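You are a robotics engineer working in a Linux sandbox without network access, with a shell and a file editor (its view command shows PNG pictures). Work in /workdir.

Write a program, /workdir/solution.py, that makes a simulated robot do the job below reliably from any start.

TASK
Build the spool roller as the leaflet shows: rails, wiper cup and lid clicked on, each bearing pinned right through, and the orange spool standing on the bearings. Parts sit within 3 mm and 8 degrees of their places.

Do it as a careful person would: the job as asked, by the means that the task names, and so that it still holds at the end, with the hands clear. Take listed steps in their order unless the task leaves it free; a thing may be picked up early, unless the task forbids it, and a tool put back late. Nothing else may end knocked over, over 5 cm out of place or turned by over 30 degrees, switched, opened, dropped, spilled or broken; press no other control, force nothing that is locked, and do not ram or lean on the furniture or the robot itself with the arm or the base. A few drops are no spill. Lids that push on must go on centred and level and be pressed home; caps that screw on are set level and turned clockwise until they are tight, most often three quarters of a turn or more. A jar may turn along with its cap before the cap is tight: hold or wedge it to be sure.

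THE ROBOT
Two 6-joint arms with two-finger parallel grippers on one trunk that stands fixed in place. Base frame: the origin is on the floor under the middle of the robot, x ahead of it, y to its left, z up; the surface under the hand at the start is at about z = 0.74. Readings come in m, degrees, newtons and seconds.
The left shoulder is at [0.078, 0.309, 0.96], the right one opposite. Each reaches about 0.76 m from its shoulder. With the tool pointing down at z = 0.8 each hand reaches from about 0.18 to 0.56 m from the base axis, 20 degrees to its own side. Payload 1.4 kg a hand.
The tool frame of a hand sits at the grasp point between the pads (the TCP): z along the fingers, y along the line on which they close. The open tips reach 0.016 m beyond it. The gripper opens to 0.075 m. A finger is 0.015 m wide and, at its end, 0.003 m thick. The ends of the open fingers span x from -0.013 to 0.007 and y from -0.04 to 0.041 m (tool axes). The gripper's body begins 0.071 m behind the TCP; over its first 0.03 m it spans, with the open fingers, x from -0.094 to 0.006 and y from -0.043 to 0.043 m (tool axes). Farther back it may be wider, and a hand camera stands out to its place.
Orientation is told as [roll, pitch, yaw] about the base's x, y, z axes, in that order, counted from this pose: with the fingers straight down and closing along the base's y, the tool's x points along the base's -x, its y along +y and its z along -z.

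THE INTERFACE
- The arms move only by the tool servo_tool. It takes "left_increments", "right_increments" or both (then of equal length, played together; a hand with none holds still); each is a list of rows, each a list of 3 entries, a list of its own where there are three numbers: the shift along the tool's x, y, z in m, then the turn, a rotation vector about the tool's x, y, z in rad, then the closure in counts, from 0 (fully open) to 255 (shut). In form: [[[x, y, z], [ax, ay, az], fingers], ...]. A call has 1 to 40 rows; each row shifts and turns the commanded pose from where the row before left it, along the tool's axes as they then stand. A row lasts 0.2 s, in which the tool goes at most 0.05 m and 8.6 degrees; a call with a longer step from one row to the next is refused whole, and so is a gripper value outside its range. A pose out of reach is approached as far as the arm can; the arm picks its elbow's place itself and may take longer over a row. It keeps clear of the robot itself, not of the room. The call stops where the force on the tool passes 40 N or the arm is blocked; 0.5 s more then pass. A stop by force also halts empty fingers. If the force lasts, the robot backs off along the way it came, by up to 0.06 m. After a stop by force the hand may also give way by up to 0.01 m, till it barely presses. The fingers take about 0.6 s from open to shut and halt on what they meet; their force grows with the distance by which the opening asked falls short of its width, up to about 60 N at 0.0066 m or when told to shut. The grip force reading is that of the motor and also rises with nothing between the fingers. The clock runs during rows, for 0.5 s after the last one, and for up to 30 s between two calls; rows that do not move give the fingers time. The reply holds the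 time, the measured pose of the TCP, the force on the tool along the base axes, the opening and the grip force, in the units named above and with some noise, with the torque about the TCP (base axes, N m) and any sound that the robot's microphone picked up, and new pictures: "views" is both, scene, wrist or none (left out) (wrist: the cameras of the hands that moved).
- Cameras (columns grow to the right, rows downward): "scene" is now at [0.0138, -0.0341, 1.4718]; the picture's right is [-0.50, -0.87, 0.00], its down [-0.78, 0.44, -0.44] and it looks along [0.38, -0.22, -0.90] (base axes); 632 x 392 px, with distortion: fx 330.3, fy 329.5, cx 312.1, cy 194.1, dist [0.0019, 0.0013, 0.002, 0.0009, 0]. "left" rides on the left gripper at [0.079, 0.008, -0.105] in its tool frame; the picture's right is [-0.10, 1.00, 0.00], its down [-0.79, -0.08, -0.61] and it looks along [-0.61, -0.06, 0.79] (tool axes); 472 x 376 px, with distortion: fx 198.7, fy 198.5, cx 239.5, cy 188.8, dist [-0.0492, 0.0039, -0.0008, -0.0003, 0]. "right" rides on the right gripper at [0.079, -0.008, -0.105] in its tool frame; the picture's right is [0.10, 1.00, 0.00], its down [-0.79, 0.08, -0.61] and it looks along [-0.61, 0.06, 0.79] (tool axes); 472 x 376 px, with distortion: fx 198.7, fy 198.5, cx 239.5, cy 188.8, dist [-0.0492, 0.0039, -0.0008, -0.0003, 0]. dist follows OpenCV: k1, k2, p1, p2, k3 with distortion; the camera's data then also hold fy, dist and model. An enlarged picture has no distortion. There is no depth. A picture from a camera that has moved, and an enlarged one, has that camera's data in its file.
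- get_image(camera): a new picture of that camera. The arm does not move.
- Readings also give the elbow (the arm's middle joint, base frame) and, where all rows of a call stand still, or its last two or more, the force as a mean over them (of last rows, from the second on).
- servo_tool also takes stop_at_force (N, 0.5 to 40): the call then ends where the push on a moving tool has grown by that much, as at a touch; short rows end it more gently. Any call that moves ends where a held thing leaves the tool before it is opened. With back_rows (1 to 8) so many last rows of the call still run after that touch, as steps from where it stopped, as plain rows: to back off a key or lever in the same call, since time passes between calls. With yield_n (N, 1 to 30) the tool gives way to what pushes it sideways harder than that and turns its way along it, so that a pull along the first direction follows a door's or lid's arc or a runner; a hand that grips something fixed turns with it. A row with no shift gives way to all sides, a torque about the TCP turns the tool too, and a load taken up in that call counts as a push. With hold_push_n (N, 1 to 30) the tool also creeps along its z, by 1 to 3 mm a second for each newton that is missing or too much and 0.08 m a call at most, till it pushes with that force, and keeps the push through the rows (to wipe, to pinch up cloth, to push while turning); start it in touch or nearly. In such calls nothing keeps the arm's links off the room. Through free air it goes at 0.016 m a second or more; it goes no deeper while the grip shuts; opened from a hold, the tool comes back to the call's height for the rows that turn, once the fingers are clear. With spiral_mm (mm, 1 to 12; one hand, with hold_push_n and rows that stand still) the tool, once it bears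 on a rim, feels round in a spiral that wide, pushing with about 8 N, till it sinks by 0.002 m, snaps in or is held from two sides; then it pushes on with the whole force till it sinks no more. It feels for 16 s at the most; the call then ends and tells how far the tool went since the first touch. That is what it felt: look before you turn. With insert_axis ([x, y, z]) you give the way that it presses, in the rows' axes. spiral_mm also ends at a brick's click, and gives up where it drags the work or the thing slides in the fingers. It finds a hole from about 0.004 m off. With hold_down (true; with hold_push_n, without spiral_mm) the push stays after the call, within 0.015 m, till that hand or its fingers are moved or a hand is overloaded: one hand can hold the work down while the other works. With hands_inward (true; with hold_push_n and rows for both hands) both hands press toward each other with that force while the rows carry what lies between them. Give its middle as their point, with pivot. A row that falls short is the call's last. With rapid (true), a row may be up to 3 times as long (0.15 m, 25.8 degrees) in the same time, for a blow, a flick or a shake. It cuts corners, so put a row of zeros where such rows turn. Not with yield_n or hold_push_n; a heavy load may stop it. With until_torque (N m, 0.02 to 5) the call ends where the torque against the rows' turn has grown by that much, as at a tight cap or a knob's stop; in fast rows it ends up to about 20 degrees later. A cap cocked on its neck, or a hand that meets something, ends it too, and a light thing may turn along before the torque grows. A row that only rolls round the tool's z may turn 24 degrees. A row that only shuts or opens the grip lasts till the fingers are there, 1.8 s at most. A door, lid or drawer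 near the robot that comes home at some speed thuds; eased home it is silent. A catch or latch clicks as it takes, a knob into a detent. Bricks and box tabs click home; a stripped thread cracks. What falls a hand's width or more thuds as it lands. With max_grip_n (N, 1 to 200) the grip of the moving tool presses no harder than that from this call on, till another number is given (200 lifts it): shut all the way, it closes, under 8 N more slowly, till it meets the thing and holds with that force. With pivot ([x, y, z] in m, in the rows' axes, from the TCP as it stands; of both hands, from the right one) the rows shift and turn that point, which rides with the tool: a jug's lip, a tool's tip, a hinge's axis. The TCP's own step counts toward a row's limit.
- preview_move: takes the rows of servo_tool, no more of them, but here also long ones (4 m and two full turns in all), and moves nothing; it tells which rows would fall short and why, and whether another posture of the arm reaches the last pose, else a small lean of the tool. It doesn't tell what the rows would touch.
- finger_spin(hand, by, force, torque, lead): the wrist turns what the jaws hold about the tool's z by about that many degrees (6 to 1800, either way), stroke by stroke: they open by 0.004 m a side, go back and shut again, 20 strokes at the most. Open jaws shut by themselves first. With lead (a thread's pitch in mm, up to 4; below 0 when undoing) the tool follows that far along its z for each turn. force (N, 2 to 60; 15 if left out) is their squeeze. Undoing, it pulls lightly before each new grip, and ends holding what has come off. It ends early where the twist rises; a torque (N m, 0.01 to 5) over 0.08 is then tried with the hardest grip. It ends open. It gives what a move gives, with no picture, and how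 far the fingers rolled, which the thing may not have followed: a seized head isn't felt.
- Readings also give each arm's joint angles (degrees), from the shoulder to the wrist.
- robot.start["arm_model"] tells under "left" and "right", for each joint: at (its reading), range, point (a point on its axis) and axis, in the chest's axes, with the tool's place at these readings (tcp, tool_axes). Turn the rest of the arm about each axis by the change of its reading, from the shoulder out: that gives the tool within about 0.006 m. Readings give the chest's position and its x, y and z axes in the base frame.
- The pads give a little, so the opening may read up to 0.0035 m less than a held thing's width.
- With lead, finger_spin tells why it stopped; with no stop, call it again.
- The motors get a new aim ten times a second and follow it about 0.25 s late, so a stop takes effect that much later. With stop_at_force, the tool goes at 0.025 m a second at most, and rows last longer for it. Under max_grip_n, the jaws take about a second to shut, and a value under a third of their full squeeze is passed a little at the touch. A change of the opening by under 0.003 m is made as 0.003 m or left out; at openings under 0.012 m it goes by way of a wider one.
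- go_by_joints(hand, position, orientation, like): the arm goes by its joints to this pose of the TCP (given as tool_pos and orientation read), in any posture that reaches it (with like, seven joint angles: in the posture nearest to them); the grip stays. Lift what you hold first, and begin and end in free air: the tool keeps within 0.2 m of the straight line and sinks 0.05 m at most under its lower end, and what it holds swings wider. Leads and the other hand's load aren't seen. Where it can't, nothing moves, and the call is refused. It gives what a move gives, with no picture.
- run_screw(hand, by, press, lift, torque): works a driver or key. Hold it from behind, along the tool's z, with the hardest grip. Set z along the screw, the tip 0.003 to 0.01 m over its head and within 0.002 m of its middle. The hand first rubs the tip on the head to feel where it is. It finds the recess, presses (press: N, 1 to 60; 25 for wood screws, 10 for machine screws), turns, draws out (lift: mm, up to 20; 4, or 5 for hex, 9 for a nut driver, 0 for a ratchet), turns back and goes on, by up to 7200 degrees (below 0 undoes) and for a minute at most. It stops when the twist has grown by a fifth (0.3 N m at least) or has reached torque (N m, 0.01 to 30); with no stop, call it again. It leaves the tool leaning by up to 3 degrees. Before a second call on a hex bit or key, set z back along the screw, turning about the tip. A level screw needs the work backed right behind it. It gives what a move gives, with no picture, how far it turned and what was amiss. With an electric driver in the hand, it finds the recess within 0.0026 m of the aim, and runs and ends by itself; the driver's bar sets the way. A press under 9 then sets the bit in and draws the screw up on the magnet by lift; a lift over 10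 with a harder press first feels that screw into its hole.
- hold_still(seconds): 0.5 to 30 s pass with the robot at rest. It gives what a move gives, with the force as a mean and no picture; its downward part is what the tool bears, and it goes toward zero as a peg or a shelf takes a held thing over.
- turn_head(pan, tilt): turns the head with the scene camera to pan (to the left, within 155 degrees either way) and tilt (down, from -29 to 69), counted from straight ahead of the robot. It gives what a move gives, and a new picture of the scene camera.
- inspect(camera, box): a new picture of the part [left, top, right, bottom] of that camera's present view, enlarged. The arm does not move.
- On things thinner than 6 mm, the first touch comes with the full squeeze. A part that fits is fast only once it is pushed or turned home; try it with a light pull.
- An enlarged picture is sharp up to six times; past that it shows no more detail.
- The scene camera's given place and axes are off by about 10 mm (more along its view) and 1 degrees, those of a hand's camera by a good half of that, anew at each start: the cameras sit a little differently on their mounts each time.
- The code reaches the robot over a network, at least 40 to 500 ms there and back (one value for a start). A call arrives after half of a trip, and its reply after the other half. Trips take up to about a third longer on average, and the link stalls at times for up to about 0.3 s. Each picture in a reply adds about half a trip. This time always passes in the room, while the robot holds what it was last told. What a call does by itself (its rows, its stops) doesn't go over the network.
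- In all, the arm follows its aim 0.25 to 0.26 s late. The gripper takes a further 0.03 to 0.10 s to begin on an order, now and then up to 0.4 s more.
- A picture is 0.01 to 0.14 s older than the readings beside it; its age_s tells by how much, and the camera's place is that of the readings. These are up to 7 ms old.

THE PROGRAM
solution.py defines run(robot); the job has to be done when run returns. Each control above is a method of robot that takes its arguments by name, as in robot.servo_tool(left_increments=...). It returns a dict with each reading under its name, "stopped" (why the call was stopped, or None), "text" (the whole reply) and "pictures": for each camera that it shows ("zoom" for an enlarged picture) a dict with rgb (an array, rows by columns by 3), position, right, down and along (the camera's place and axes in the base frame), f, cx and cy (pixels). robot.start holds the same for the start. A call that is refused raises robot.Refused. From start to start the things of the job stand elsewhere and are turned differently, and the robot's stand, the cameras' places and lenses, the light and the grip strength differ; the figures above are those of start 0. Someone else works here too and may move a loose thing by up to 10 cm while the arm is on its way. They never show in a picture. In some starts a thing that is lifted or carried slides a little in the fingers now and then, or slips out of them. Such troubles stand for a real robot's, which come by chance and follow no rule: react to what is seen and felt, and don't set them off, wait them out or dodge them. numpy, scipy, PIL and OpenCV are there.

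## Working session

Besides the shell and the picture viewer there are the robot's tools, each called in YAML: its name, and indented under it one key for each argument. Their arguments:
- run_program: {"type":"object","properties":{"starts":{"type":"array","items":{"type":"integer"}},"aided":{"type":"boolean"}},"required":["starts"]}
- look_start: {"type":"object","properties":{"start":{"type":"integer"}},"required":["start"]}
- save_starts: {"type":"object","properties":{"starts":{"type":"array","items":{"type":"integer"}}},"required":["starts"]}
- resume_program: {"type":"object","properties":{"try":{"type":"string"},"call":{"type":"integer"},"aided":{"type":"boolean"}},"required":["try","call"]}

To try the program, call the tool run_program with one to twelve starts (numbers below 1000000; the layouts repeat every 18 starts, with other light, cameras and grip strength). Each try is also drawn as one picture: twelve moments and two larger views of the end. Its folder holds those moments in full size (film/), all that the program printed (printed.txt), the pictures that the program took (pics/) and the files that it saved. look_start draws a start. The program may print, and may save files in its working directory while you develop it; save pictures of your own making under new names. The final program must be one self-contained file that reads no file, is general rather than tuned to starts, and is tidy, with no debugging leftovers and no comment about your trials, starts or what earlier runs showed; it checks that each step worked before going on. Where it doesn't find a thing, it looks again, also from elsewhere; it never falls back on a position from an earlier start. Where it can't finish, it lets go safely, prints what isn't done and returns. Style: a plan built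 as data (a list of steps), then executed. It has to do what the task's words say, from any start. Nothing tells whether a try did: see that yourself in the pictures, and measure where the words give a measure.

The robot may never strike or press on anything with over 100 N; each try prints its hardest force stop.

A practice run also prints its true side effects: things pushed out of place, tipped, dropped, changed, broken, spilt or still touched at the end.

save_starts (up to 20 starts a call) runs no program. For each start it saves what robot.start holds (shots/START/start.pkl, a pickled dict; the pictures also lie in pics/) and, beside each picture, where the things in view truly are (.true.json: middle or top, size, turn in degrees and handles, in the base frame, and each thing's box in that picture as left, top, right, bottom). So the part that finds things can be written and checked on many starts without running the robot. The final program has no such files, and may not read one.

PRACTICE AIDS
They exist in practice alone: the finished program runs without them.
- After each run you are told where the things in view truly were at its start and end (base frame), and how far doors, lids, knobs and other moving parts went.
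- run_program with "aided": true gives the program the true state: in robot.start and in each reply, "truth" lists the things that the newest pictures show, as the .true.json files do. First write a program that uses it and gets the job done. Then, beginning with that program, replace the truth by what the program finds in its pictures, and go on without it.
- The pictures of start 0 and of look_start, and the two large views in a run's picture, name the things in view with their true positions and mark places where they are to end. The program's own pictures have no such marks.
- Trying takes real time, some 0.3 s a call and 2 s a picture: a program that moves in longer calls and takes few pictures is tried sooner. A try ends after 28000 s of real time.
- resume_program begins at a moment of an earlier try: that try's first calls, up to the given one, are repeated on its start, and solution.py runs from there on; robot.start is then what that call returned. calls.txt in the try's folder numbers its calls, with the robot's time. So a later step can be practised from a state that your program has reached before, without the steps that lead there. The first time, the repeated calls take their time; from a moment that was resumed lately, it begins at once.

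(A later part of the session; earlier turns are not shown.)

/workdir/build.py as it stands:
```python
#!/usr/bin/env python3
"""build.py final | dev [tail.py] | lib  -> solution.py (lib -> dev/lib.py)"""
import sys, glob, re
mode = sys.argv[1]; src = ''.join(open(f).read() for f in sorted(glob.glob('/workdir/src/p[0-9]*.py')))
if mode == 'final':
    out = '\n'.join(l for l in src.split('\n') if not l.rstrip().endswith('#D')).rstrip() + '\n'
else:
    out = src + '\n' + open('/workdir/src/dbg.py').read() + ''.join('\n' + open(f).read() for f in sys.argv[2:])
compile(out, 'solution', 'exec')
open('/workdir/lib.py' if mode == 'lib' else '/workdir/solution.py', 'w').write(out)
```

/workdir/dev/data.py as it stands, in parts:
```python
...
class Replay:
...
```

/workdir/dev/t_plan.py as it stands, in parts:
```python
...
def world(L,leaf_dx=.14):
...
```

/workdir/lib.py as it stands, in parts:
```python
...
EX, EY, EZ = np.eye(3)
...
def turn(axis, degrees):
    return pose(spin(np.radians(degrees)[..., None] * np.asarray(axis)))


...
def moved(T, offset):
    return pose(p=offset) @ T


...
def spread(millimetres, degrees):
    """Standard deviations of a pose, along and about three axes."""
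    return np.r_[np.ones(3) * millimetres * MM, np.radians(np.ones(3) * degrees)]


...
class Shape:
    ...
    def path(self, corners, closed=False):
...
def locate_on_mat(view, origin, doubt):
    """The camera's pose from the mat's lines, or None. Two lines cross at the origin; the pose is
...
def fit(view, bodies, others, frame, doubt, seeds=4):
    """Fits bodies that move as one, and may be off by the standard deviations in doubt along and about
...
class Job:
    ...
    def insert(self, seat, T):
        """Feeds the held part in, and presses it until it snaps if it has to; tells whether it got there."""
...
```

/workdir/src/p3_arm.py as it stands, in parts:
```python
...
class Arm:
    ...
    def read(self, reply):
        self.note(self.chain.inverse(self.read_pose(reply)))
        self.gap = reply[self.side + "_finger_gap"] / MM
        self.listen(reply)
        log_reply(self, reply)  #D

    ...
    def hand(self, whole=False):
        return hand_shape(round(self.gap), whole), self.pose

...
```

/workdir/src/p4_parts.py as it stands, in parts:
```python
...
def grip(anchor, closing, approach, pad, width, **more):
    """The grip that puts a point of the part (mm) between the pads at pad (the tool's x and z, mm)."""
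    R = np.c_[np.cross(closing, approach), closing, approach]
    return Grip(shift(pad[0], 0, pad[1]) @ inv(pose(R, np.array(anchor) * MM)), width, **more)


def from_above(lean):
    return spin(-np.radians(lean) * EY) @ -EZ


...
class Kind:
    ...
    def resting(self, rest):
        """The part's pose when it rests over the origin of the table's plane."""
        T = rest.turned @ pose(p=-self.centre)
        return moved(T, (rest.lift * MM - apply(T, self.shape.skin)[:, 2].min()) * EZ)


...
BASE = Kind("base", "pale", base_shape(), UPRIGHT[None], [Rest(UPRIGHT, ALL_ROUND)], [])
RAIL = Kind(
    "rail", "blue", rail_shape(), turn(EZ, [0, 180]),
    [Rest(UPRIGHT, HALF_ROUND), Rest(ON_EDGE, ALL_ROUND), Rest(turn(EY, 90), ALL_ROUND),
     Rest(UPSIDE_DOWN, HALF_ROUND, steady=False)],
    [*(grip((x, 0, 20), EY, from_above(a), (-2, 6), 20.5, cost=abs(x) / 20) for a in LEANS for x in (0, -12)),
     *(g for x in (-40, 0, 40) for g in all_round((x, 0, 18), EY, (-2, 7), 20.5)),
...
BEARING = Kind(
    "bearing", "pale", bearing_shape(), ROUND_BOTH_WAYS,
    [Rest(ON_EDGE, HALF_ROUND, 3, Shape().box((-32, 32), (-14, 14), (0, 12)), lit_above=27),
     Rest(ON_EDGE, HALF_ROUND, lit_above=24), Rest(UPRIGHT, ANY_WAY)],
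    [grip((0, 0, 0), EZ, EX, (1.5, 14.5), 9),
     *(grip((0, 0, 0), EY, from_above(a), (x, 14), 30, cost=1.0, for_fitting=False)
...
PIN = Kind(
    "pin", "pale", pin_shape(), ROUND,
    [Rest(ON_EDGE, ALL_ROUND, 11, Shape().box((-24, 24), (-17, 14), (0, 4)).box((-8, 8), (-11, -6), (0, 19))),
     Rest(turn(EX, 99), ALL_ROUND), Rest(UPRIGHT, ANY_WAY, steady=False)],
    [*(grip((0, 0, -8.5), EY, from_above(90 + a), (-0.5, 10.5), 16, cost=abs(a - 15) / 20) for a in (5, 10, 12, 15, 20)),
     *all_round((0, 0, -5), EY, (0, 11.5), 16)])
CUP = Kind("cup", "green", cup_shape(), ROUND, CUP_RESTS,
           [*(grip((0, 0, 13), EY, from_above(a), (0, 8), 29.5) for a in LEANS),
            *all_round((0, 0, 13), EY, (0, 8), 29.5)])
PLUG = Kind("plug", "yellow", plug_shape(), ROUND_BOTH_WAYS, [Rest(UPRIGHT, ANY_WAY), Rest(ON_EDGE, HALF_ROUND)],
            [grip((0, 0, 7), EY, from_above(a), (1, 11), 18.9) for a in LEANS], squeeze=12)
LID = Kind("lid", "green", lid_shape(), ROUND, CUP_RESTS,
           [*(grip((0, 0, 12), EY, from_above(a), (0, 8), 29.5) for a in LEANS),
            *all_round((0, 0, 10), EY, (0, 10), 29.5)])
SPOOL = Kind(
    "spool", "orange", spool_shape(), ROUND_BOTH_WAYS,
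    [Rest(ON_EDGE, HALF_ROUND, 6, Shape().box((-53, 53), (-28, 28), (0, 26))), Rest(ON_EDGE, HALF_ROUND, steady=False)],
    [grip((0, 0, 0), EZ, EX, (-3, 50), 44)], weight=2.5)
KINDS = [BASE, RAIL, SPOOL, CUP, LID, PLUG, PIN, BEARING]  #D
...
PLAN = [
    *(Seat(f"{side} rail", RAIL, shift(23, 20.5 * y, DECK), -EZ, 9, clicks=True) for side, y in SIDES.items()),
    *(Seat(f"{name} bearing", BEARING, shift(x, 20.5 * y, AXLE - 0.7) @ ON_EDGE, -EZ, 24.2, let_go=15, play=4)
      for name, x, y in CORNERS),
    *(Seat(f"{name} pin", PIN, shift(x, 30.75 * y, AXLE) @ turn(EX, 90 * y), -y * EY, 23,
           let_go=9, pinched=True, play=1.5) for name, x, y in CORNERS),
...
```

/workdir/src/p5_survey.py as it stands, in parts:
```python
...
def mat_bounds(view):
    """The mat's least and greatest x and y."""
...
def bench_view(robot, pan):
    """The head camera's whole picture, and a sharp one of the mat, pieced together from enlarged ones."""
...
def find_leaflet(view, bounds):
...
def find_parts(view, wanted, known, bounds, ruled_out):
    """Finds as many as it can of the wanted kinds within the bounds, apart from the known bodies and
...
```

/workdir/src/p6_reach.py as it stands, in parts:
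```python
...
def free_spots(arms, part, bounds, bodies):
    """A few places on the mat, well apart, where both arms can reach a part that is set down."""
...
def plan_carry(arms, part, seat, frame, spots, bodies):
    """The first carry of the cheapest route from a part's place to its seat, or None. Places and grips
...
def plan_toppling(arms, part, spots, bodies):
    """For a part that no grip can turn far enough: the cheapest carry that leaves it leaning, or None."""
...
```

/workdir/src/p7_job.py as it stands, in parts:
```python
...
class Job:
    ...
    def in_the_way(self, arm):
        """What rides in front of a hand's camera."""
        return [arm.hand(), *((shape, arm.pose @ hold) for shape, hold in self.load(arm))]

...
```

```bash
cd /workdir && cat src/p2_vision.py && cat dev/t_find.py dev/t_plan.py
```

```text
# ---------------------------------------------------------------- pictures

def camera_pose(picture):
    u, _, v = np.linalg.svd(np.array([picture["right"], picture["down"], picture["along"]]).T)
    return pose(u @ v, picture["position"])


def picture_box(picture, direction, zoom):
    """The box of a camera's view that is centred on a direction in the camera's frame."""
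    size = np.array(picture["rgb"].shape[1::-1], float)
    slope = direction[:2] / max(direction[2], 1e-3)
    slope = slope * (1 + picture["dist"][0] * min(slope @ slope, 2))
    half = size / zoom / 2
    middle = np.clip((picture["cx"], picture["cy"]) + picture["f"] * slope, half, size - half)
    return [*(middle - half).tolist(), *(middle + half).tolist()]


def sample(image, pixels):
    flat = pixels.reshape(-1, 2).astype(np.float32)
    rows = np.pad(flat, ((0, 1000 - len(flat) % 1000), (0, 0))).reshape(-1, 1000, 2)
    values = cv2.remap(image, rows[..., 0], rows[..., 1], cv2.INTER_LINEAR, borderMode=cv2.BORDER_REPLICATE)
    return values.reshape((-1,) + image.shape[2:])[:len(flat)].reshape(pixels.shape[:-1] + image.shape[2:])


def blur(image, sigma):
    return cv2.GaussianBlur(image.astype(np.float32), (0, 0), sigma)


TINTS = {"mat": (-0.29, -0.12), "grey": (0, -0.03), "wood": (0.26, -0.32), "yellow": (0.11, -0.68),
         "orange": (0.56, -0.66), "blue": (-0.6, 0.16), "green": (-0.28, -0.52)}


class View:
    """A picture without distortion, and the pose T of its camera. Tints are the logarithms of red and blue
    over green; the camera's colour cast is taken from the mat unless it is given."""

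    def __init__(self, picture, cast=None):
        self.rgb, self.f, self.centre = picture["rgb"], picture["f"], np.array([picture["cx"], picture["cy"]])
        self.size = np.array(self.rgb.shape[1::-1])
        self.T = camera_pose(picture)
        self.soft = blur(self.rgb, 0.7)
        self.logs = np.log(blur(self.rgb, 1.2) + 6)
        tints = self.logs[..., ::2] - self.logs[..., 1:2]
        self.cast = self.colour_cast(tints) if cast is None else cast
        self.tints = tints - self.cast
        red, blue = np.moveaxis(self.tints, 2, 0)
        self.mat = (red < -0.11) & (blue < 0.02) & (blue > red - 0.1)
        self.tensors = {}

    def colour_cast(self, tints):
        pixels = np.argwhere(np.linalg.norm(tints - TINTS["mat"], axis=2) < 0.27)
        before_robot = (np.abs(self.ground(pixels[:, ::-1])[:, :2] - (0.45, 0)) < (0.25, 0.4)).all(1)
        greens = tints[tuple(pixels[before_robot].T)]
        return np.median(greens, 0) - TINTS["mat"] if len(greens) > 1000 else np.zeros(2)

    @cached_property
    def masks(self):
        """The pixels of each colour."""
        nearest = np.argmin([np.linalg.norm(self.tints - tint, axis=2) for tint in TINTS.values()], 0)
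        masks = {name: nearest == k for k, name in enumerate(TINTS)}
        shade = self.logs[..., 1] - np.median(self.logs[..., 1][self.mat if self.mat.any() else ...])
        return dict(masks, pale=masks["grey"] & (shade > -0.05), dark=~self.mat & (shade < -0.25) | (shade < -0.9))

    @property
    def eye(self):
        return self.T[:3, 3]

    def pixels(self, points):
        local = (points - self.eye) @ self.T[:3, :3]
        return self.centre + self.f * local[..., :2] / np.maximum(local[..., 2:], 1e-3)

    def rays(self, pixels):
        slopes = (np.asarray(pixels, float) - self.centre) / self.f
        return np.concatenate([slopes, np.ones(slopes.shape[:-1] + (1,))], -1) @ self.T[:3, :3].T

    def ground(self, pixels, height=0.0):
        rays = self.rays(pixels)
        return self.eye + rays * (TABLE + height - self.eye[2]) / np.minimum(rays[..., 2:], -1e-3)

    def shows(self, points, border=4):
        pixels = self.pixels(points)
        return ((pixels > border) & (pixels < self.size - 1 - border)).all(-1)

    def tensor(self, sigma):
        """Products of the relative colour gradients, with the mat's own lines left out."""
        if sigma not in self.tensors:
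            image = blur(self.rgb, sigma)
            gy, gx = np.gradient(image, axis=(0, 1)) / (image.mean(2, keepdims=True) + 30) * 2.5 * sigma
            products = np.dstack([(gx * gx).sum(2), (gx * gy).sum(2), (gy * gy).sum(2)])
            products[ndimage.binary_erosion(self.mat, iterations=int(sigma) + 2, border_value=1)] = 0
            self.tensors[sigma] = products.astype(np.float32)
        return self.tensors[sigma]


# ---------------------------------------------------------------- the ruled mat

CELL = 0.02


def line_points(view, sigma):
    """Pixels on the middle of the mat's lines, with their normals."""
    grey = np.log(view.rgb.astype(np.float32).mean(2) + 8)
    gx, gy, xx, yy, xy = (ndimage.gaussian_filter(grey, sigma, order=order)
                          for order in ((0, 1), (1, 0), (0, 2), (2, 0), (1, 1)))
    bend = (xx + yy) / 2 - np.hypot((xx - yy) / 2, xy)
    heading = 0.5 * np.arctan2(2 * xy, xx - yy) + np.pi / 2
    normal = np.dstack([np.cos(heading), np.sin(heading)])
    step = normal * (-(gx * normal[..., 0] + gy * normal[..., 1]) / np.minimum(bend, -1e-9))[..., None]
    on_mat = ndimage.binary_erosion(ndimage.binary_closing(view.mat, iterations=2), iterations=2)
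    found = on_mat & (bend * sigma ** 2 < -0.012) & (np.abs(step) < 0.55).all(2)
    return np.argwhere(found)[:, ::-1] + step[found], normal[found]


def straight_pieces(view, pixels, normals, sigma):
    """Groups line points into straight pieces: the axis each point's line crosses (or -1), and the pieces."""
    local = np.c_[(pixels - view.centre) / view.f, np.ones(len(pixels))]
    planes = unit(np.cross(local, np.c_[-normals[:, 1], normals[:, 0], 0 * normals[:, 0]])) @ view.T[:3, :3].T
    usable = (np.abs(planes[:, :2]).min(1) < 0.25) & (unit(view.rays(pixels))[:, 2] < -0.3)
    crosses, pieces = np.full(len(pixels), -1), []
    for axis in (0, 1):
        chosen = np.nonzero(usable & (np.abs(planes[:, :2]).argmax(1) == axis))[0]
        where = tuple(np.round(pixels[chosen]).astype(int).clip(0, view.size - 1).T[::-1])
        mask = np.zeros(view.rgb.shape[:2], np.uint8)
        mask[where] = 1
        labels = cv2.connectedComponents(cv2.dilate(mask, np.ones((2, 2))))[1][where]
        for label in np.nonzero(np.bincount(labels) >= 7)[0]:
            members = chosen[labels == label]
            middle = local[members].mean(0)
            _, sizes, directions = np.linalg.svd(local[members] - middle, full_matrices=False)
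            if sizes[1] * view.f / np.sqrt(len(members)) < 0.5 * sigma:
                pieces.append((*unit(np.cross(middle, directions[0])), 1 - axis, 0.5 / (sizes[0] * view.f) + 0.003))
                crosses[members] = axis
    return crosses, np.array(pieces).reshape(-1, 5)


def locate_on_mat(view, origin, doubt):
    """The camera's pose from the mat's lines, or None. Two lines cross at the origin; the pose is
    the one within half a cell of view.T, whose height may be off by the doubt."""
    height = view.eye[2] - TABLE
    sigma = float(np.clip(0.35 * MM * view.f / (1.4 * height), 1, 2))
    pixels, normals = line_points(view, sigma)
    crosses, pieces = straight_pieces(view, pixels, normals, sigma)
    if min(np.sum(pieces[:, 3] == axis) for axis in (0, 1)) < 8:
        return None
    R, runs, noise = view.T[:3, :3], np.eye(3)[pieces[:, 3].astype(int)], pieces[:, 4]
    for scale in (0.2, 0.1, 0.05, 0.03, 0.02, 0.01, 0.005, 0.005):
        planes = pieces[:, :3] @ R.T
        errors, J = (planes * runs).sum(1), np.cross(planes, runs)
        weights = 1 / noise ** 2 / (1 + (errors / (scale + noise)) ** 2) ** 2
        R = spin(-np.linalg.solve(J.T * weights @ J + 400 * np.eye(3), J.T * weights @ errors)) @ R
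    used = crosses >= 0
    local = view.rays(pixels[used]) @ view.T[:3, :3]
    across, rays = np.eye(3)[crosses[used]], local @ R.T
    heights = height + np.linspace(-1, 1, 161) * min(0.2 * height, 3 * doubt)
    waves = np.exp(2j * np.pi * heights[:, None] * (rays * across).sum(1) / -rays[:, 2] / CELL) * unit(rays)[:, 2] ** 4
    waves = waves @ across[:, :2]
    best = np.abs(waves).sum(1).argmax()
    eye = np.r_[origin - np.angle(waves[best]) * CELL / 2 / np.pi, TABLE + heights[best]]
    eye[:2] += CELL * np.round((view.eye[:2] - eye[:2]) / CELL)
    for scale in sigma * np.array([3, 2, 1.5, 1, 0.7, 0.5, 0.4, 0.4, 0.4]):
        rays = local @ R.T
        depth = (TABLE - eye[2]) / rays[:, 2]
        line = ((eye + rays * depth[:, None] - np.r_[origin, 0]) * across).sum(1) / CELL
        slope = across - np.outer((rays * across).sum(1) / rays[:, 2], EZ)
        gain = view.f / depth / np.linalg.norm((slope @ R)[:, :2], axis=1)
        errors = (line - np.round(line)) * CELL * gain
        J = np.c_[slope, np.cross(rays * depth[:, None], slope)] * gain[:, None]
        weights = (gain * CELL > 5 * sigma) / (1 + (errors / scale) ** 2) ** 2
        normal = J.T * weights @ J + np.eye(6)
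        step = -np.linalg.solve(normal, J.T * weights @ errors)
        eye, R = eye + step[:3], spin(step[3:]) @ R
    good = np.abs(errors) < 0.6 * sigma
    log("   mat", len(pieces), "inl %.2f" % good.mean(), "sd", np.sqrt(np.diag(inv(normal))[:3]) / MM, "d", (eye - view.eye) / MM)  #D
    if good.mean() < 0.7 or np.sqrt(np.diag(inv(normal))[:3]).max() > 1.2 * MM + 0.002 * height:
        return None
    return pose(R, eye)


# ---------------------------------------------------------------- fitting shapes to edges

def visible_edges(view, bodies, others, spacing=3):
    """Points and tangents on the edges of bodies (shape and pose each) that the view shows."""
    found = []
    for k, (shape, T) in enumerate(bodies):
        eye = apply(inv(T), view.eye)
        stride = max(1, round(spacing * np.linalg.norm(eye) / view.f / (0.7 * MM)))
        points, tangents = (a[::stride] for a in shape.edges(eye))
        seen = view.shows(apply(T, points))
        seen[seen] = ~shape.hides(points[seen], eye, -0.15 * MM)
        points = apply(T, points)
        for other, place in [*bodies[:k], *bodies[k + 1:]]:
            seen[seen] = ~other.hides(apply(inv(place), points[seen]), apply(inv(place), view.eye), -0.15 * MM)
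        for other, place in others:
            seen[seen] = ~other.hides(apply(inv(place), points[seen]), apply(inv(place), view.eye), 0.4 * MM)
        found.append(np.c_[points, tangents @ T[:3, :3].T][seen])
    return np.hsplit(np.vstack(found), 2)


def edge_pixels(view, points, tangents):
    pixels = view.pixels(points)
    along = unit(view.pixels(points + 1e-4 * tangents) - pixels)
    return pixels, along[..., ::-1] * (-1, 1)


def nearest_edges(view, pixels, normals, radius):
    """For each pixel, the way along its normal to the likeliest edge, and how clear that edge is."""
    offsets = np.arange(-radius - 1.5, radius + 1.6, 0.5)
    along = normals[:, ::-1] * (1, -1)
    profile = sum(sample(view.soft, (pixels + k * along)[:, None] + offsets[:, None] * normals[:, None])
                  for k in (-1.5, 0, 1.5)) / 3
    rise = np.linalg.norm(profile[:, 4:] - profile[:, :-4], axis=2)
    peak = (rise[:, 1:-1] >= rise[:, :-2]) & (rise[:, 1:-1] > rise[:, 2:])
    contrast = peak * rise[:, 1:-1] / (profile[:, 3:-3].mean(2) + 30)
    offsets = offsets[3:-3]
    best = (np.minimum(contrast, 0.35) * np.exp(-0.5 * (offsets / (0.6 * radius)) ** 2)).argmax(1)
    rows = np.arange(len(pixels))
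    a, b, c = (rise[rows, best + k] for k in range(3))
    return (offsets[best] + 0.25 * (a - c) / np.minimum(a - 2 * b + c, -1e-6),
            np.clip((contrast[rows, best] - 0.04) / 0.12, 0, 1))


def edge_support(view, points, tangents, sigma):
    """How well the picture's edges run along the given ones, from 0 to 1 (for many poses at once)."""
    pixels, normals = edge_pixels(view, points, tangents)
    xx, xy, yy = np.moveaxis(sample(view.tensor(sigma), pixels), -1, 0)
    nx, ny = np.moveaxis(normals, -1, 0)
    across = np.maximum(xx * nx * nx + 2 * xy * nx * ny + yy * ny * ny, 0)
    strength = np.maximum(np.sqrt(across) - 1.5 * np.sqrt(np.maximum(xx + yy - across, 0)), 0)
    return (strength / (strength + 0.08) * view.shows(points, 0)).mean(-1)


@dataclass
class Fit:
    change: np.ndarray      # carries the poses that were assumed to the poses that are seen
    match: float            # the share of the edge points that lie on an edge
    count: int              # the number of edge points in view
    surprise: float         # the squared size of the change, in standard deviations


def refine(view, bodies, others, frame, doubt, x, radii):
    """Pulls the bodies onto the picture's edges, starting from the twist x in the frame."""
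    back, match, points = inv(frame), 0.0, []
    for radius in radii:
        change = frame @ twist(x) @ back
        points, tangents = visible_edges(view, [(s, change @ T) for s, T in bodies], others)
        if len(points) < 10:
            break
        pixels, normals = edge_pixels(view, points, tangents)
        offsets, clarity = nearest_edges(view, pixels, normals, radius)
        goal, local = (pixels * normals).sum(1) + offsets, apply(back @ inv(change), points)
        for scale in radius / np.array([2, 3, 4]):
            errors = (view.pixels(apply(frame @ twist(x + 1e-5 * np.eye(7, 6, -1)), local)) * normals).sum(2) - goal
            errors, J = errors[0], (errors[1:] - errors[0]).T / 1e-5
            weights = 0.4 * clarity / (1 + (errors / scale) ** 2) ** 2 / max(scale, 1) ** 2
            x = x - np.linalg.solve(J.T * weights @ J + np.diag(doubt ** -2), J.T * weights @ errors + x / doubt ** 2)
        match = float(np.mean((clarity > 0.15) * np.exp(-0.5 * (errors / 0.8) ** 2)))
    return Fit(frame @ twist(x) @ back, match, len(points), float(np.sum((x / doubt) ** 2)))


def fit(view, bodies, others, frame, doubt, seeds=4):
    """Fits bodies that move as one, and may be off by the standard deviations in doubt along and about
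    the frame's axes. Many poses are scored first, and the best are refined."""
    points, tangents = visible_edges(view, bodies, others)
    if len(points) < 10:
        return Fit(np.eye(4), 0.0, len(points), 0.0)
    some = slice(None, None, 1 + len(points) // 120)
    points, tangents = apply(inv(frame), points[some]), tangents[some] @ frame[:3, :3]
    random = np.random.default_rng(0)
    guesses, width = np.zeros((1, 6)), 1.3
    unmoved = view.pixels(apply(frame, points))
    for _ in range(3):
        x = np.vstack([guesses, guesses[random.integers(len(guesses), size=900)]
                       + width * doubt * random.normal(size=(900, 6))])
        places = frame @ twist(x)
        placed = apply(places, points)
        pixels = view.pixels(placed)
        sigma = int(np.clip(np.median(np.abs(pixels - unmoved)) * width / 6, 1, 4))
        score = edge_support(view, placed, tangents @ np.swapaxes(places[:, :3, :3], 1, 2), sigma)
        score -= 0.003 * ((x / doubt) ** 2).sum(1)
        kept = []
        for k in np.argsort(-score)[:200]:
            if len(kept) < 2 * seeds and all(np.abs(pixels[k] - pixels[j]).mean() > 1.2 * sigma for j in kept):
                kept.append(k)
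        guesses, width = x[kept], width / 2.8
    fits = [refine(view, bodies, others, frame, doubt, x, (4, 3)) for x in [np.zeros(6), *guesses[:seeds]]]
    best = max(fits, key=lambda f: f.match - 0.003 * f.surprise)
    best = refine(view, bodies, others, frame, doubt, untwist(inv(frame) @ best.change @ frame), (3, 2, 2))
    show_fit(view, bodies, others, frame, best, doubt)  #D
    return best


import sys; sys.path.insert(0,'/workdir/dev')
from data import *
import lib
ALL=[BASE]+[s.kind for s in PLAN]
ims=[]
for f in (FOLDERS if len(sys.argv)<2 else [FOLDERS[int(k)] for k in sys.argv[1:]]):
    t=time.time(); o,v=bench_view(Replay(f),0); L=layout(f); log('#####',L)
    T=locate_on_mat(v,np.zeros(2),0.04); T[:2,3]=v.T[:2,3]; o.T=v.T=T; B=mat_bounds(v)
    leaf=find_leaflet(o,B); t1=time.time()
    finds=find_parts(v,ALL,[leaf],B+[(-.025,-.1),(.03,.15)],[])
    tr=truth(L); base=[x for x in finds if x.part.kind is BASE]
    off=np.r_[base[0].part.pose[:2,3]-BASES[L],0] if base else np.zeros(3); out=[]
    for x in finds:
        c=[np.array(t_['centre']) for t_ in tr if x.part.kind.name in t_['name']]; e=min(c,key=lambda c:np.linalg.norm(c+off-x.part.middle))+off-x.part.middle
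        out.append('%s %.2f %.0f%s'%(x.part.kind.name[:3],x.score,np.linalg.norm(e)/MM,'h' if x.holders else ''))
    print(L,len(finds),'%.0f+%.0fs'%(t1-t,time.time()-t1),'|'.join(out))
    pickle.dump(([(x.part.kind.name,moved(x.part.pose,-off),[moved(T,-off) for s,T in x.holders]) for x in finds],moved(leaf[1],-off)),open("/workdir/dev/found_%d.pkl"%L,"wb"))
    im=overlay(v,[x.part.body for x in finds],[]); im=overlay(v,[leaf],[],im,(255,0,255))
    for x in finds:
        for s,T in x.holders:
            for h in s.hulls: cv2.polylines(im,[cv2.convexHull(v.pixels(apply(T,h)).astype(np.int32))],True,(0,255,255))
    ims.append(im)
cv2.imwrite('/tmp/m.png',ims[0])
import sys; sys.path.insert(0,'/workdir/dev')
from data import *
class R: pass
def world(L,leaf_dx=.14):
    r=R(); r.start=pickle.load(open('/workdir/shots/%d/start.pkl'%L,'rb')); arms=[Arm(r,h) for h in SIDES]
    parts=[]; fixed=[]
    for t in truth(L):
        c=np.array(t['centre']); n=t['name']; on=pose(p=(c[0],c[1],TABLE))
        def put(kind,k,yaw):
            rest=kind.rests[k]; G=on@turn(EZ,yaw); parts.append(Part(kind,G@kind.resting(rest)))
            if rest.holder: fixed.append((rest.holder,G))
        if 'roller base' in n: base=on
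        if 'rail' in n: put(RAIL,int(t['tilt']>45),t['yaw']+90 if t['tilt']<45 else -18)
        if 'bearing' in n: put(BEARING,0,0)
        if 'pin' in n: put(PIN,0,0)
        if 'wiper cup' in n: put(CUP,0,0)
        if 'wiper lid' in n: put(LID,0,0)
        if 'plug' in n: put(PLUG,0,0)
        if 'spool' in n: put(SPOOL,0,5)
    if L<12:
        found,leaf=pickle.load(open('/workdir/dev/found_%d.pkl'%L,'rb')); K={k.name:k for k in KINDS}
        parts=[Part(K[n],T) for n,T,h in found if n!='base']; fixed=[(K[n].rests[0].holder,H) for n,T,h in found for H in h]
    fixed+=[(leaflet_shape(),base@shift(leaf_dx*1000,60,0)),(BASE.shape,base)]
    return arms,parts,fixed,base,np.array(BASES[L])+[(-.19,-.305),(.16,.305)]
if __name__=='__main__':
  for L in map(int,sys.argv[1:]):
    arms,parts,fixed,base,bounds=world(L); out=[]; t0=time.time()
    if len(parts)!=14: print(L,'parts',len(parts))
    for seat in PLAN:
        desc=''
        for it in range(4):
            cands=[p for p in parts if p.kind is seat.kind]; t=time.time()
            if not cands: break
            others=lambda p:[q.body for q in parts if q is not p]+fixed
            cs=[c for p in cands if (c:=plan_carry(arms,p,seat,base,[],others(p)))]
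            if not cs or min(c.cost for c in cs)>7: cs=[c for p in cands if (c:=plan_carry(arms,p,seat,base,free_spots(arms,p,bounds,others(p)),others(p)))]
            if not cs: desc+='FAIL'; parts.remove(cands[0]); break
            c=min(cs,key=lambda c:c.cost); T1=best_pick(c.arm,seat.kind,c.part.pose,c.grip,others(c.part),seat.kind.rolls)[1]
            T2=best_fitting(c.arm,seat,base,c.grip,others(c.part))[1] if c.stop is None else best_pick(c.arm,seat.kind,c.stop,c.grip,others(c.part))[1]
            desc+='%s%.0f(%.0f,%.0f)'%(c.arm.side[0].upper(),c.cost,angle(T1[:3,2],-EZ),angle(T2[:3,2],-EZ))+''.join('e%.0f'%e for T in (T1,T2) if (e:=np.degrees(c.arm.joints_for(T)[2]-c.arm.chain.bend))<33)+('[%.0fs]'%(time.time()-t) if time.time()-t>8 else '')
            if c.stop is None: parts.remove(c.part); break
            c.part.pose=c.stop; desc+='>'
        fixed.append((seat.kind.shape,base@seat.pose)); out.append(seat.kind.name[:2]+':'+desc)
    print(L,'%.0fs'%(time.time()-t0),' '.join(out),flush=True)
```

```bash
cd /workdir && awk 'length>120 {print FILENAME": "FNR": "length}' solution.py; sed -n '1031p;1759p' solution.py; nproc; free -g; ls runs | tail -15; ls dev
```

```text
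solution.py: 1031: 121
solution.py: 1759: 123
    [*(grip((0, 0, -8.5), EY, from_above(90 + a), (-0.5, 10.5), 16, cost=abs(a - 15) / 20) for a in (5, 10, 12, 15, 20)),
        seen = fit(view, self.in_the_way(holder)[1:], [holder.hand()], held, spread((5, 5, 7), (1, 1, 0.01))).change @ held
2
               total        used        free      shared  buff/cache   available
Mem:               3           0           3           0           0           3
Swap:              0           0           0
031_start239
031_start243
031_start244
032_start253
032_start254
032_start255
032_start258
032_start259
032_start260
032_start263
032_start264
032_start265
032_start266
032_start267
032_start268
data.py
data1.py
dims.py
eng.py
ex.py
feeds.py
feeds2.py
fits.py
found_0.pkl
found_1.pkl
found_10.pkl
found_11.pkl
found_2.pkl
found_3.pkl
found_4.pkl
found_5.pkl
found_6.pkl
found_7.pkl
found_8.pkl
found_9.pkl
lg.sh
lint.py
meas.py
mos.py
plot.py
r.py
r_body.py
r_pin.py
seg.py
t_cast.py
t_diag.py
t_diag2.py
t_find.py
t_misc.py
t_pinch.py
t_plan.py
vis.py
x1.py
```

```bash
cd /workdir && python3 - <<'E'
import re
p='src/p4_parts.py'; s=open(p).read()
s=s.replace("""    [*(grip((0, 0, -8.5), EY, from_above(90 + a), (-0.5, 10.5), 16, cost=abs(a - 15) / 20) for a in (5, 10, 12, 15, 20)),""","""    [*(grip((0, 0, -8.5), EY, from_above(90 + a), (-0.5, 10.5), 16, cost=abs(a - 15) / 20)
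       for a in (5, 10, 12, 15, 20)),""")
open(p,'w').write(s)
p='src/p7_job.py'; s=open(p).read()
s=s.replace("""        seen = fit(view, self.in_the_way(holder)[1:], [holder.hand()], held, spread((5, 5, 7), (1, 1, 0.01))).change @ held
""","""        hand, part = self.in_the_way(holder)
        seen = fit(view, [part], [hand], held, spread((5, 5, 7), (1, 1, 0.01))).change @ held
""")
open(p,'w').write(s)
E
python3 build.py lib; (timeout 560 python3 dev/t_find.py > /tmp/find.txt 2>&1 &) ; timeout 560 python3 dev/t_plan.py 12 13 14 15 16 17 2>&1 | cut -c1-400; cat /tmp/find.txt
```

```text
12 5s ra:R1(20,20) ra:R1(15,15) be:L1(0,30) be:L1(0,15) be:L2(10,35) be:L1(20,20) pi:L2(12,19) pi:L1(10,11) pi:L5(12,3)>R1(6,21) pi:L4(16,6)>R1(6,16) cu:R0(5,5) pl:L0(5,5) li:R0(5,5) sp:R1(10,25)
13 8s ra:L2(25,25) ra:R3(30,30)e30 be:L2(0,30) be:L1(5,15) be:L2(15,35) be:L2(30,20) pi:L2(12,23) pi:L1(10,11) pi:L15(13,3)>R12(6,33) pi:L5(16,3)>R1(6,18) cu:L0(5,5) pl:L0(10,10) li:R1(15,15) sp:R3(15,40)
14 5s ra:L1(15,15) ra:R1(15,15) be:L0(0,15) be:L0(0,5) be:L1(0,20) be:L0(10,5) pi:L1(10,11) pi:L1(10,10) pi:L4(12,3)>R1(3,16) pi:L4(12,3)>R1(6,16) cu:L0(0,0) pl:L0(0,0) li:R0(5,5) sp:R1(5,25)
15 6s ra:L1(20,20) ra:R1(15,15) be:L1(0,30) be:L1(0,15) be:L2(10,35) be:L1(20,20) pi:L2(12,19) pi:L1(10,11) pi:L5(12,3)>R1(6,21) pi:L4(16,6)>R1(6,16) cu:L0(5,5) pl:R0(5,5) li:R0(5,5) sp:R1(10,25)
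16 6s ra:L0(5,5) ra:R1(15,15) be:L0(0,15) be:L0(0,5) be:L1(0,20) be:L0(10,5) pi:L1(10,11) pi:L1(10,10) pi:L4(15,6)>R1(3,16) pi:L4(15,6)>R1(6,16) cu:L0(0,0) pl:L0(0,0) li:R0(5,5) sp:R1(5,25)
17 6s ra:R1(20,20) ra:R2(17,15) be:L1(0,30) be:L1(0,15) be:L2(10,35) be:L1(20,20) pi:L2(12,19) pi:L1(10,11) pi:L4(12,3)>R1(6,21) pi:L4(16,6)>R1(6,16) cu:L0(5,5) pl:R3(35,35) li:R0(5,5) sp:R1(10,25)
```

```bash
cd /workdir && timeout 500 python3 dev/t_plan.py 0 1 2 3 4 5 6 7 8 9 10 11 2>&1 | cut -c1-400; sleep 60; cat /tmp/find.txt
```

```text
0 7s ra:R0(10,10) ra:R1(9,5) be:R1(5,20) be:R1(15,5) be:R2(30,15) be:R2(40,5) pi:L3(21,32) pi:L1(15,21) pi:L4(16,6)>R1(6,16) pi:L4(18,6)>R1(6,15) cu:R0(0,0) pl:R0(0,0) li:R0(0,0) sp:R1(10,15)
1 8s ra:R1(15,15) ra:R3(26,25) be:R2(15,25) be:L1(5,20) be:L3(15,45) be:L2(25,25) pi:L2(15,25) pi:L1(12,16) pi:L4(12,3)>R1(6,18) pi:L4(13,3)>R1(6,15) cu:R0(5,5) pl:R0(0,0) li:R0(0,0) sp:R1(10,20)
2 7s ra:R2(25,25) ra:R2(21,20) be:R3(25,35) be:L2(10,30) be:R4(45,30) be:L4(35,35) pi:L3(20,36) pi:L2(15,21) pi:L5(13,3)>R1(3,23) pi:L5(21,6)>R1(6,16) cu:R0(5,5) pl:L4(35,35)e32 li:R0(5,5) sp:R1(15,25)
3 6s ra:R2(25,25) ra:R1(20,20) be:R3(25,35) be:L2(10,30) be:R5(45,30)e33 be:L4(35,35) pi:L3(20,36) pi:L2(15,21) pi:L5(16,6)>R1(3,23) pi:L5(21,6)>R1(6,16) cu:R0(5,5) pl:R0(5,5) li:R0(10,10) sp:R1(15,25)
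4 7s ra:R4(40,40) ra:R4(36,35) be:L2(0,30) be:L1(5,15) be:L2(15,35) be:L2(30,20) pi:L2(12,23) pi:L1(10,11) pi:L16(13,3)>R12(8,29) pi:L5(16,3)>R1(8,18) cu:L0(5,5) pl:L0(10,10) li:L0(10,10) sp:R3(15,40)
5 41s ra:R0(5,5) ra:R7(20,15)[10s]>R0(0,0) be:L0(0,10) be:L0(0,0) be:L1(0,15) be:L0(5,5) pi:L1(10,11) pi:L1(10,10) pi:L4(12,3)>R1(8,16) pi:L4(12,3)>R1(8,15) cu:L4(15,15)[13s]>L0(0,0) pl:L0(0,0) li:R4(15,15)[10s]>R0(0,0) sp:R1(5,10)
6 5s ra:R0(10,10) ra:R0(5,5) be:R1(5,20) be:R1(15,5) be:R2(30,15) be:R3(40,5) pi:L3(21,32) pi:L1(15,21) pi:L4(16,6)>R1(6,16) pi:L4(18,6)>R1(6,15) cu:R0(0,0) pl:R2(30,30) li:R0(0,0) sp:R1(10,15)
7 6s ra:L2(20,20) ra:R3(35,35) be:L2(0,30) be:L1(5,15) be:L2(15,35) be:L2(30,20) pi:L2(12,23) pi:L1(10,11) pi:L16(16,8)>R12(3,32) pi:L5(18,8)>R1(6,18) cu:L0(5,5) pl:L0(10,10) li:L0(10,10) sp:R3(15,40)
8 7s ra:R1(10,10) ra:L2(25,25) be:L1(0,20) be:L0(0,5) be:L1(5,25) be:L1(10,10) pi:L1(12,16) pi:L1(10,10) pi:L4(12,3)>R1(3,13) pi:L4(12,3)>R1(3,12) cu:R0(0,0) pl:L0(5,5) li:R0(0,0) sp:R1(5,20)
9 6s ra:L1(15,15) ra:R2(17,15) be:L0(0,15) be:L0(0,5) be:L1(0,20) be:L0(10,5) pi:L1(10,11) pi:L1(10,10) pi:L4(15,6)>R1(6,18) pi:L4(15,6)>R1(6,16) cu:L0(0,0) pl:L0(5,5) li:R0(5,5) sp:R1(5,25)
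10 6s ra:R4(28,25) ra:R19(45,45)>R9(0,0)>R5(45,45) be:R3(20,35) be:L2(10,30) be:R5(45,30) be:L4(35,35) pi:L3(20,36) pi:L2(15,21) pi:L5(16,6)>R1(3,23) pi:L5(21,6)>R1(6,16) cu:R1(10,10) pl:R0(5,5) li:R0(5,5) sp:R1(15,25)
11 18s ra:R0(0,0) ra:L2(15,15) be:R1(0,10) be:L0(0,5) be:R1(10,5) be:L1(5,10) pi:L1(12,13) pi:L1(10,10) pi:L4(12,3)>R1(8,15) pi:L4(12,3)>R1(8,15) cu:R0(0,0) pl:L0(5,5) li:R4(15,15)[11s]>R0(0,0) sp:R0(5,10)
0 15 1+5s bas 0.83 0|rai 0.91 0|rai 0.81 0|spo 0.77 1h|lid 0.85 0|cup 0.81 0|plu 0.72 1|pin 0.76 0h|bea 0.75 1h|pin 0.75 0h|pin 0.75 0h|bea 0.74 1h|bea 0.71 2h|bea 0.70 2h|pin 0.70 0h
1 15 1+6s bas 0.88 0|rai 0.87 0|rai 0.86 0|spo 0.77 1h|lid 0.85 1|cup 0.78 1|plu 0.74 1|pin 0.73 1h|pin 0.71 1h|pin 0.71 1h|pin 0.70 1h|bea 0.68 2h|bea 0.67 1h|bea 0.63 2h|bea 0.63 2h
2 15 1+7s bas 0.89 0|rai 0.84 1|rai 0.84 1|spo 0.78 1h|lid 0.86 0|cup 0.84 1|plu 0.78 1|pin 0.71 0h|pin 0.70 0h|bea 0.68 1h|pin 0.68 0h|bea 0.68 1h|pin 0.68 0h|bea 0.67 1h|bea 0.67 2h
3 15 1+6s bas 0.88 0|rai 0.85 0|rai 0.78 1|spo 0.79 1h|lid 0.88 1|cup 0.80 0|plu 0.74 1|pin 0.75 0h|pin 0.71 1h|pin 0.70 0h|bea 0.68 1h|pin 0.67 0h|bea 0.66 4h|bea 0.64 5h|bea 0.63 2h
4 15 1+6s bas 0.89 0|rai 0.88 1|rai 0.88 0|spo 0.80 1h|lid 0.90 1|cup 0.85 0|plu 0.76 1|pin 0.74 0h|bea 0.74 1h|bea 0.73 1h|pin 0.73 0h|bea 0.72 2h|pin 0.72 0h|bea 0.71 1h|pin 0.67 0h
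5 15 1+6s bas 0.90 0|rai 0.84 1|rai 0.81 1|spo 0.79 1h|cup 0.80 0|lid 0.75 0|plu 0.75 1|pin 0.77 0h|pin 0.75 0h|pin 0.75 0h|pin 0.74 0h|bea 0.68 2h|bea 0.67 1h|bea 0.66 1h|bea 0.64 0h
6 15 1+6s bas 0.86 0|rai 0.91 1|rai 0.82 0|spo 0.78 1h|lid 0.88 0|cup 0.77 0|plu 0.78 1|bea 0.79 1h|bea 0.76 1h|bea 0.73 2h|pin 0.73 0h|pin 0.72 0h|pin 0.72 0h|pin 0.70 1h|bea 0.68 2h
7 15 1+6s bas 0.89 0|rai 0.91 1|rai 0.86 1|spo 0.79 1h|lid 0.91 1|cup 0.86 0|plu 0.71 1|bea 0.76 1h|pin 0.76 0h|pin 0.75 0h|bea 0.74 1h|bea 0.73 1h|pin 0.73 0h|bea 0.73 2h|pin 0.72 1h
8 15 1+6s bas 0.90 0|rai 0.91 1|rai 0.81 1|spo 0.79 1h|lid 0.87 1|cup 0.78 0|plu 0.68 1|pin 0.77 0h|pin 0.76 0h|pin 0.75 0h|pin 0.71 0h|bea 0.70 1h|bea 0.69 1h|bea 0.68 2h|bea 0.67 1h
9 15 1+6s bas 0.90 0|rai 0.89 0|rai 0.82 0|spo 0.77 1h|lid 0.89 1|cup 0.79 0|plu 0.75 1|pin 0.75 0h|pin 0.75 0h|pin 0.73 0h|pin 0.72 0h|bea 0.70 1h|bea 0.70 1h|bea 0.69 1h|bea 0.65 2h
10 15 1+5s bas 0.86 0|rai 0.94 1|rai 0.85 1|spo 0.80 1h|lid 0.88 1|cup 0.86 0|plu 0.77 1|pin 0.71 0h|pin 0.69 0h|bea 0.69 1h|bea 0.69 2h|pin 0.68 0h|pin 0.68 0h|bea 0.64 2h|bea 0.61 5h
11 15 1+6s bas 0.87 0|rai 0.89 1|rai 0.87 0|spo 0.78 1h|cup 0.80 0|lid 0.72 0|plu 0.70 1|pin 0.74 0h|pin 0.73 0h|pin 0.73 0h|pin 0.69 0h|bea 0.67 1h|bea 0.63 1h|bea 0.60 2h|bea 0.56 2h
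```

```bash
cd /workdir && cat dev/data.py | head -50; cat > /tmp/t258.py <<'E'
import sys; sys.path.insert(0,'/workdir/dev')
from data import *
import glob
ALL=[BASE]+[s.kind for s in PLAN]
for f in sorted(glob.glob('/workdir/runs/032_start*')):
  try:
    o,v=bench_view(Replay(f),0)
    T=locate_on_mat(v,np.zeros(2),0.04)
    if T is None: print(f,'no mat'); continue
    T[:2,3]=v.T[:2,3]; o.T=v.T=T; B=mat_bounds(v)
    leaf=find_leaflet(o,B)
    finds=find_parts(v,ALL,[leaf],B+[(-.025,-.1),(.03,.15)],[])
    print(f[-3:],len(finds),np.round(o.cast,2),np.round(B.ravel(),2),' '.join('%s%.2f'%(x.part.kind.name[:2],x.score) for x in finds),flush=True)
  except Exception as e: print(f,'ERR',repr(e))
E
timeout 500 python3 /tmp/t258.py
```

```text
import sys,json,glob,re; sys.path.insert(0,'/workdir')
from lib import *
BASES={}
for ks,b in {(0,6):(.482,-.11),(1,):(.482,-.06),(2,3,10):(.532,-.06),(4,7,13):(.532,.04),(5,):(.382,-.01),(8,):(.432,-.01),(9,14,16):(.432,.04),(11,):(.382,-.06),(12,15,17):(.482,-.01)}.items():
    for k in ks: BASES[k]=b
def pic(f):
    d=json.load(open(f[:-4]+'.json')); d={k:(np.array(v) if isinstance(v,list) else v) for k,v in d.items()}
    d['rgb']=cv2.imread(f)[...,::-1].copy(); return d
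class Replay:
    def __init__(s,folder): s.files=[f for f in sorted(glob.glob(folder+'/pics/*.png')) if '000_' not in f]
    def turn_head(s,**k): return dict(pictures=dict(scene=pic(s.files.pop(0))))
    def inspect(s,**k): return dict(pictures=dict(zoom=pic(s.files.pop(0))))
def truth(layout):
    out={}
    for f in glob.glob('/workdir/shots/%d/pics/*.true.json'%layout):
        for t in json.load(open(f))['things']: out[(t['name'],tuple(t['centre']))]=t
    if not any('roller base' in k[0] for k in out): out['b']=dict(name='roller base',centre=[*BASES[layout],.75],yaw=-90,tilt=0)
    return list(out.values())
FOLDERS=sorted(glob.glob('/workdir/runs/025_*'))
def layout(folder): return int(folder.split('start')[1])%18
253 15 [ 0.06 -0.03] [ 0.29 -0.36  0.64  0.25] ba0.87 ra0.88 ra0.85 sp0.78 li0.86 cu0.79 pl0.73 pi0.72 pi0.69 be0.69 be0.67 pi0.67 pi0.67 be0.66 be0.60
254 15 [ 0.06 -0.05] [ 0.34 -0.36  0.69  0.25] ba0.88 ra0.84 ra0.83 sp0.77 li0.84 cu0.82 pl0.78 pi0.71 pi0.68 pi0.68 be0.68 be0.67 pi0.66 be0.66 be0.62
255 15 [ 0.06 -0.04] [ 0.34 -0.36  0.7   0.25] ba0.88 ra0.85 ra0.82 sp0.79 li0.89 cu0.80 pl0.76 pi0.72 pi0.71 pi0.70 pi0.69 be0.65 be0.63 be0.63 be0.60
/workdir/runs/032_start258 no mat
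259 15 [0.02 0.01] [ 0.34 -0.26  0.7   0.35] ba0.89 ra0.94 ra0.85 sp0.79 li0.88 cu0.84 pl0.71 pi0.75 pi0.74 pi0.74 be0.73 be0.73 be0.72 be0.72 pi0.70
260 15 [-0.01  0.  ] [ 0.24 -0.32  0.6   0.29] ba0.89 ra0.88 ra0.81 sp0.78 li0.88 cu0.78 pl0.69 pi0.75 pi0.75 pi0.75 be0.72 pi0.70 be0.68 be0.68 be0.67
263 15 [0.01 0.01] [ 0.2  -0.37  0.56  0.24] ba0.88 ra0.88 ra0.88 sp0.79 cu0.80 li0.71 pl0.73 pi0.74 pi0.74 pi0.73 pi0.73 be0.67 be0.63 be0.63 be0.62
264 15 [ 0.02 -0.01] [ 0.29 -0.31  0.64  0.31] ba0.88 ra0.84 ra0.84 sp0.76 li0.88 cu0.78 pl0.73 pi0.74 pi0.73 pi0.73 pi0.69 be0.68 be0.67 be0.65 be0.64
265 15 [0.04 0.01] [ 0.36 -0.26  0.71  0.35] ba0.89 ra0.93 ra0.92 sp0.80 li0.90 cu0.85 pl0.72 pi0.74 pi0.73 be0.72 be0.72 pi0.72 be0.70 be0.69 pi0.69
266 15 [-0.    0.06] [ 0.24 -0.27  0.59  0.34] ba0.90 ra0.85 ra0.82 sp0.79 li0.89 cu0.82 pl0.72 pi0.76 pi0.76 be0.75 pi0.75 be0.73 pi0.73 be0.73 be0.68
267 15 [-0.05  0.03] [ 0.29 -0.32  0.64  0.29] ba0.89 ra0.91 ra0.85 sp0.80 li0.89 cu0.85 pl0.72 pi0.73 pi0.73 pi0.71 pi0.69 be0.67 be0.64 be0.60 be0.59
268 15 [0.04 0.  ] [ 0.25 -0.26  0.6   0.35] ba0.90 ra0.87 ra0.82 sp0.78 li0.88 cu0.80 pl0.71 pi0.80 pi0.78 pi0.77 pi0.74 be0.72 be0.72 be0.72 be0.71
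```

```bash
cd /workdir && cat > /tmp/ttop.py <<'E'
import sys; sys.path.insert(0,'/workdir/dev')
from t_plan import *
for L in (0,4,5):
    arms,parts,fixed,base,bounds=world(L)
    seatof={k:[s for s in PLAN if s.kind is k][0] for k in KINDS[1:]}
    for kind,k in ((PIN,2),(PIN,1),(BEARING,2),(BEARING,1),(CUP,1),(CUP,2),(LID,1),(LID,2),(PLUG,1),(RAIL,1),(RAIL,2),(RAIL,3),(SPOOL,1)):
        p=[q for q in parts if q.kind is kind][0]; old=p.pose
        others=[q.body for q in parts if q is not p]+fixed
        spots=free_spots(arms,p,bounds,others)
        p.pose=moved(turn(EZ,33)@kind.resting(kind.rests[k]),spots[0]); t=time.time()
        c=plan_carry(arms,p,seatof[kind],base,free_spots(arms,p,bounds,others),others)
        d=None
        if c is None: d=plan_toppling(arms,p,free_spots(arms,p,bounds,others),others)
        print(L,kind.name,k,np.round(spots[0][:2],2),None if c is None else round(c.cost,1),'topple',None if d is None else round(d.cost,1),'%.0fs'%(time.time()-t),flush=True)
        p.pose=old
E
timeout 570 python3 /tmp/ttop.py
```

```text
0 pin 2 [ 0.33 -0.02] None topple 12.9 1s
0 pin 1 [ 0.33 -0.02] 1.7 topple None 0s
0 bearing 2 [ 0.33 -0.02] None topple 2.8 8s
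0 bearing 1 [ 0.33 -0.02] 0.7 topple None 0s
0 cup 1 [ 0.33 -0.04] None topple 1.9 8s
0 cup 2 [ 0.33 -0.04] None topple 2.8 15s
0 lid 1 [ 0.33 -0.02] None topple 1.6 9s
0 lid 2 [ 0.33 -0.02] None topple 2.8 19s
0 plug 1 [ 0.33 -0.02] None topple None 0s
0 rail 1 [ 0.33 -0.3 ] 21.8 topple None 2s
0 rail 2 [ 0.33 -0.3 ] 8.9 topple None 0s
0 rail 3 [ 0.33 -0.3 ] 16.7 topple None 1s
0 spool 1 [ 0.33 -0.3 ] 0.5 topple None 0s
4 pin 2 [0.38 0.07] None topple 13.3 1s
4 pin 1 [0.38 0.07] 1.2 topple None 0s
4 bearing 2 [0.38 0.07] None topple 3.0 6s
4 bearing 1 [0.38 0.07] 1.9 topple None 0s
4 cup 1 [0.38 0.07] None topple 1.8 5s
4 cup 2 [0.38 0.07] None topple 2.9 12s
4 lid 1 [ 0.38 -0.01] None topple 1.8 8s
4 lid 2 [ 0.38 -0.01] None topple 3.0 15s
4 plug 1 [0.38 0.07] None topple None 0s
4 rail 1 [ 0.38 -0.23] 18.5 topple None 0s
4 rail 2 [ 0.38 -0.23] 9.5 topple None 0s
4 rail 3 [ 0.38 -0.23] 14.5 topple None 0s
4 spool 1 [ 0.38 -0.23] 2.3 topple None 0s
5 pin 2 [0.29 0.08] None topple 13.3 2s
5 pin 1 [0.29 0.08] 0.6 topple None 0s
5 bearing 2 [0.29 0.08] None topple 2.8 15s
5 bearing 1 [0.29 0.08] 0.6 topple None 0s
5 cup 1 [0.29 0.08] None topple 2.2 5s
5 cup 2 [0.29 0.08] None topple 2.7 20s
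5 lid 1 [0.29 0.06] None topple 2.2 40s
5 lid 2 [0.29 0.06] None topple 2.7 22s
5 plug 1 [0.29 0.08] None topple None 0sTraceback (most recent call last):
  File "/tmp/ttop.py", line 10, in <module>
    p.pose=moved(turn(EZ,33)@kind.resting(kind.rests[k]),spots[0]); t=time.time()
                                                         ~~~~~^^^
IndexError: list index out of range
```

```bash
cd /workdir && grep -h "TROUBLE" runs/03[012]_*/log.txt | cut -c1-140 | sed 's/^[ 0-9.]*//' | sort | uniq -c | sort -rn; grep -l "left the fingers" runs/*/log.txt runs/*/printed.txt 2>/dev/null; ls runs/032_start253
```

```text
      8 TROUBLE right rail the fingers have met something
      8 TROUBLE near right pin the hand has no room
      7 TROUBLE right rail no rail can be reached
      7 TROUBLE near right pin no pin can be reached
      7 TROUBLE felt plug no plug is to be seen
      4 TROUBLE near right bearing the bearing is not where it was
      3 TROUBLE near right bearing no bearing is to be seen
      2 TROUBLE far left bearing the hand has no room
      1 TROUBLE right rail the rail is not where it was
      1 TROUBLE near right pin the pin is not where it was
      1 TROUBLE near right pin the pin is not on its seat
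      1 TROUBLE near right bearing no bearing can be reached
      1 TROUBLE near left pin the pin is not on its seat
      1 TROUBLE left rail the rail is not where it was
      1 TROUBLE felt plug the plug is not on its seat
      1 TROUBLE felt plug the pictures do not agree
      1 TROUBLE far left pin the fingers have met something
calls.txt
film
film.png
log.txt
pics
printed.txt
solution.py
v
```

```bash
cd /workdir && python3 build.py final && python3 dev/lint.py | grep -v "unused local"; python3 build.py dev; cp -r src src_033
```

```text
unused globals []
unknown attrs {'append': 487}
unused attrs []
long lines []
```

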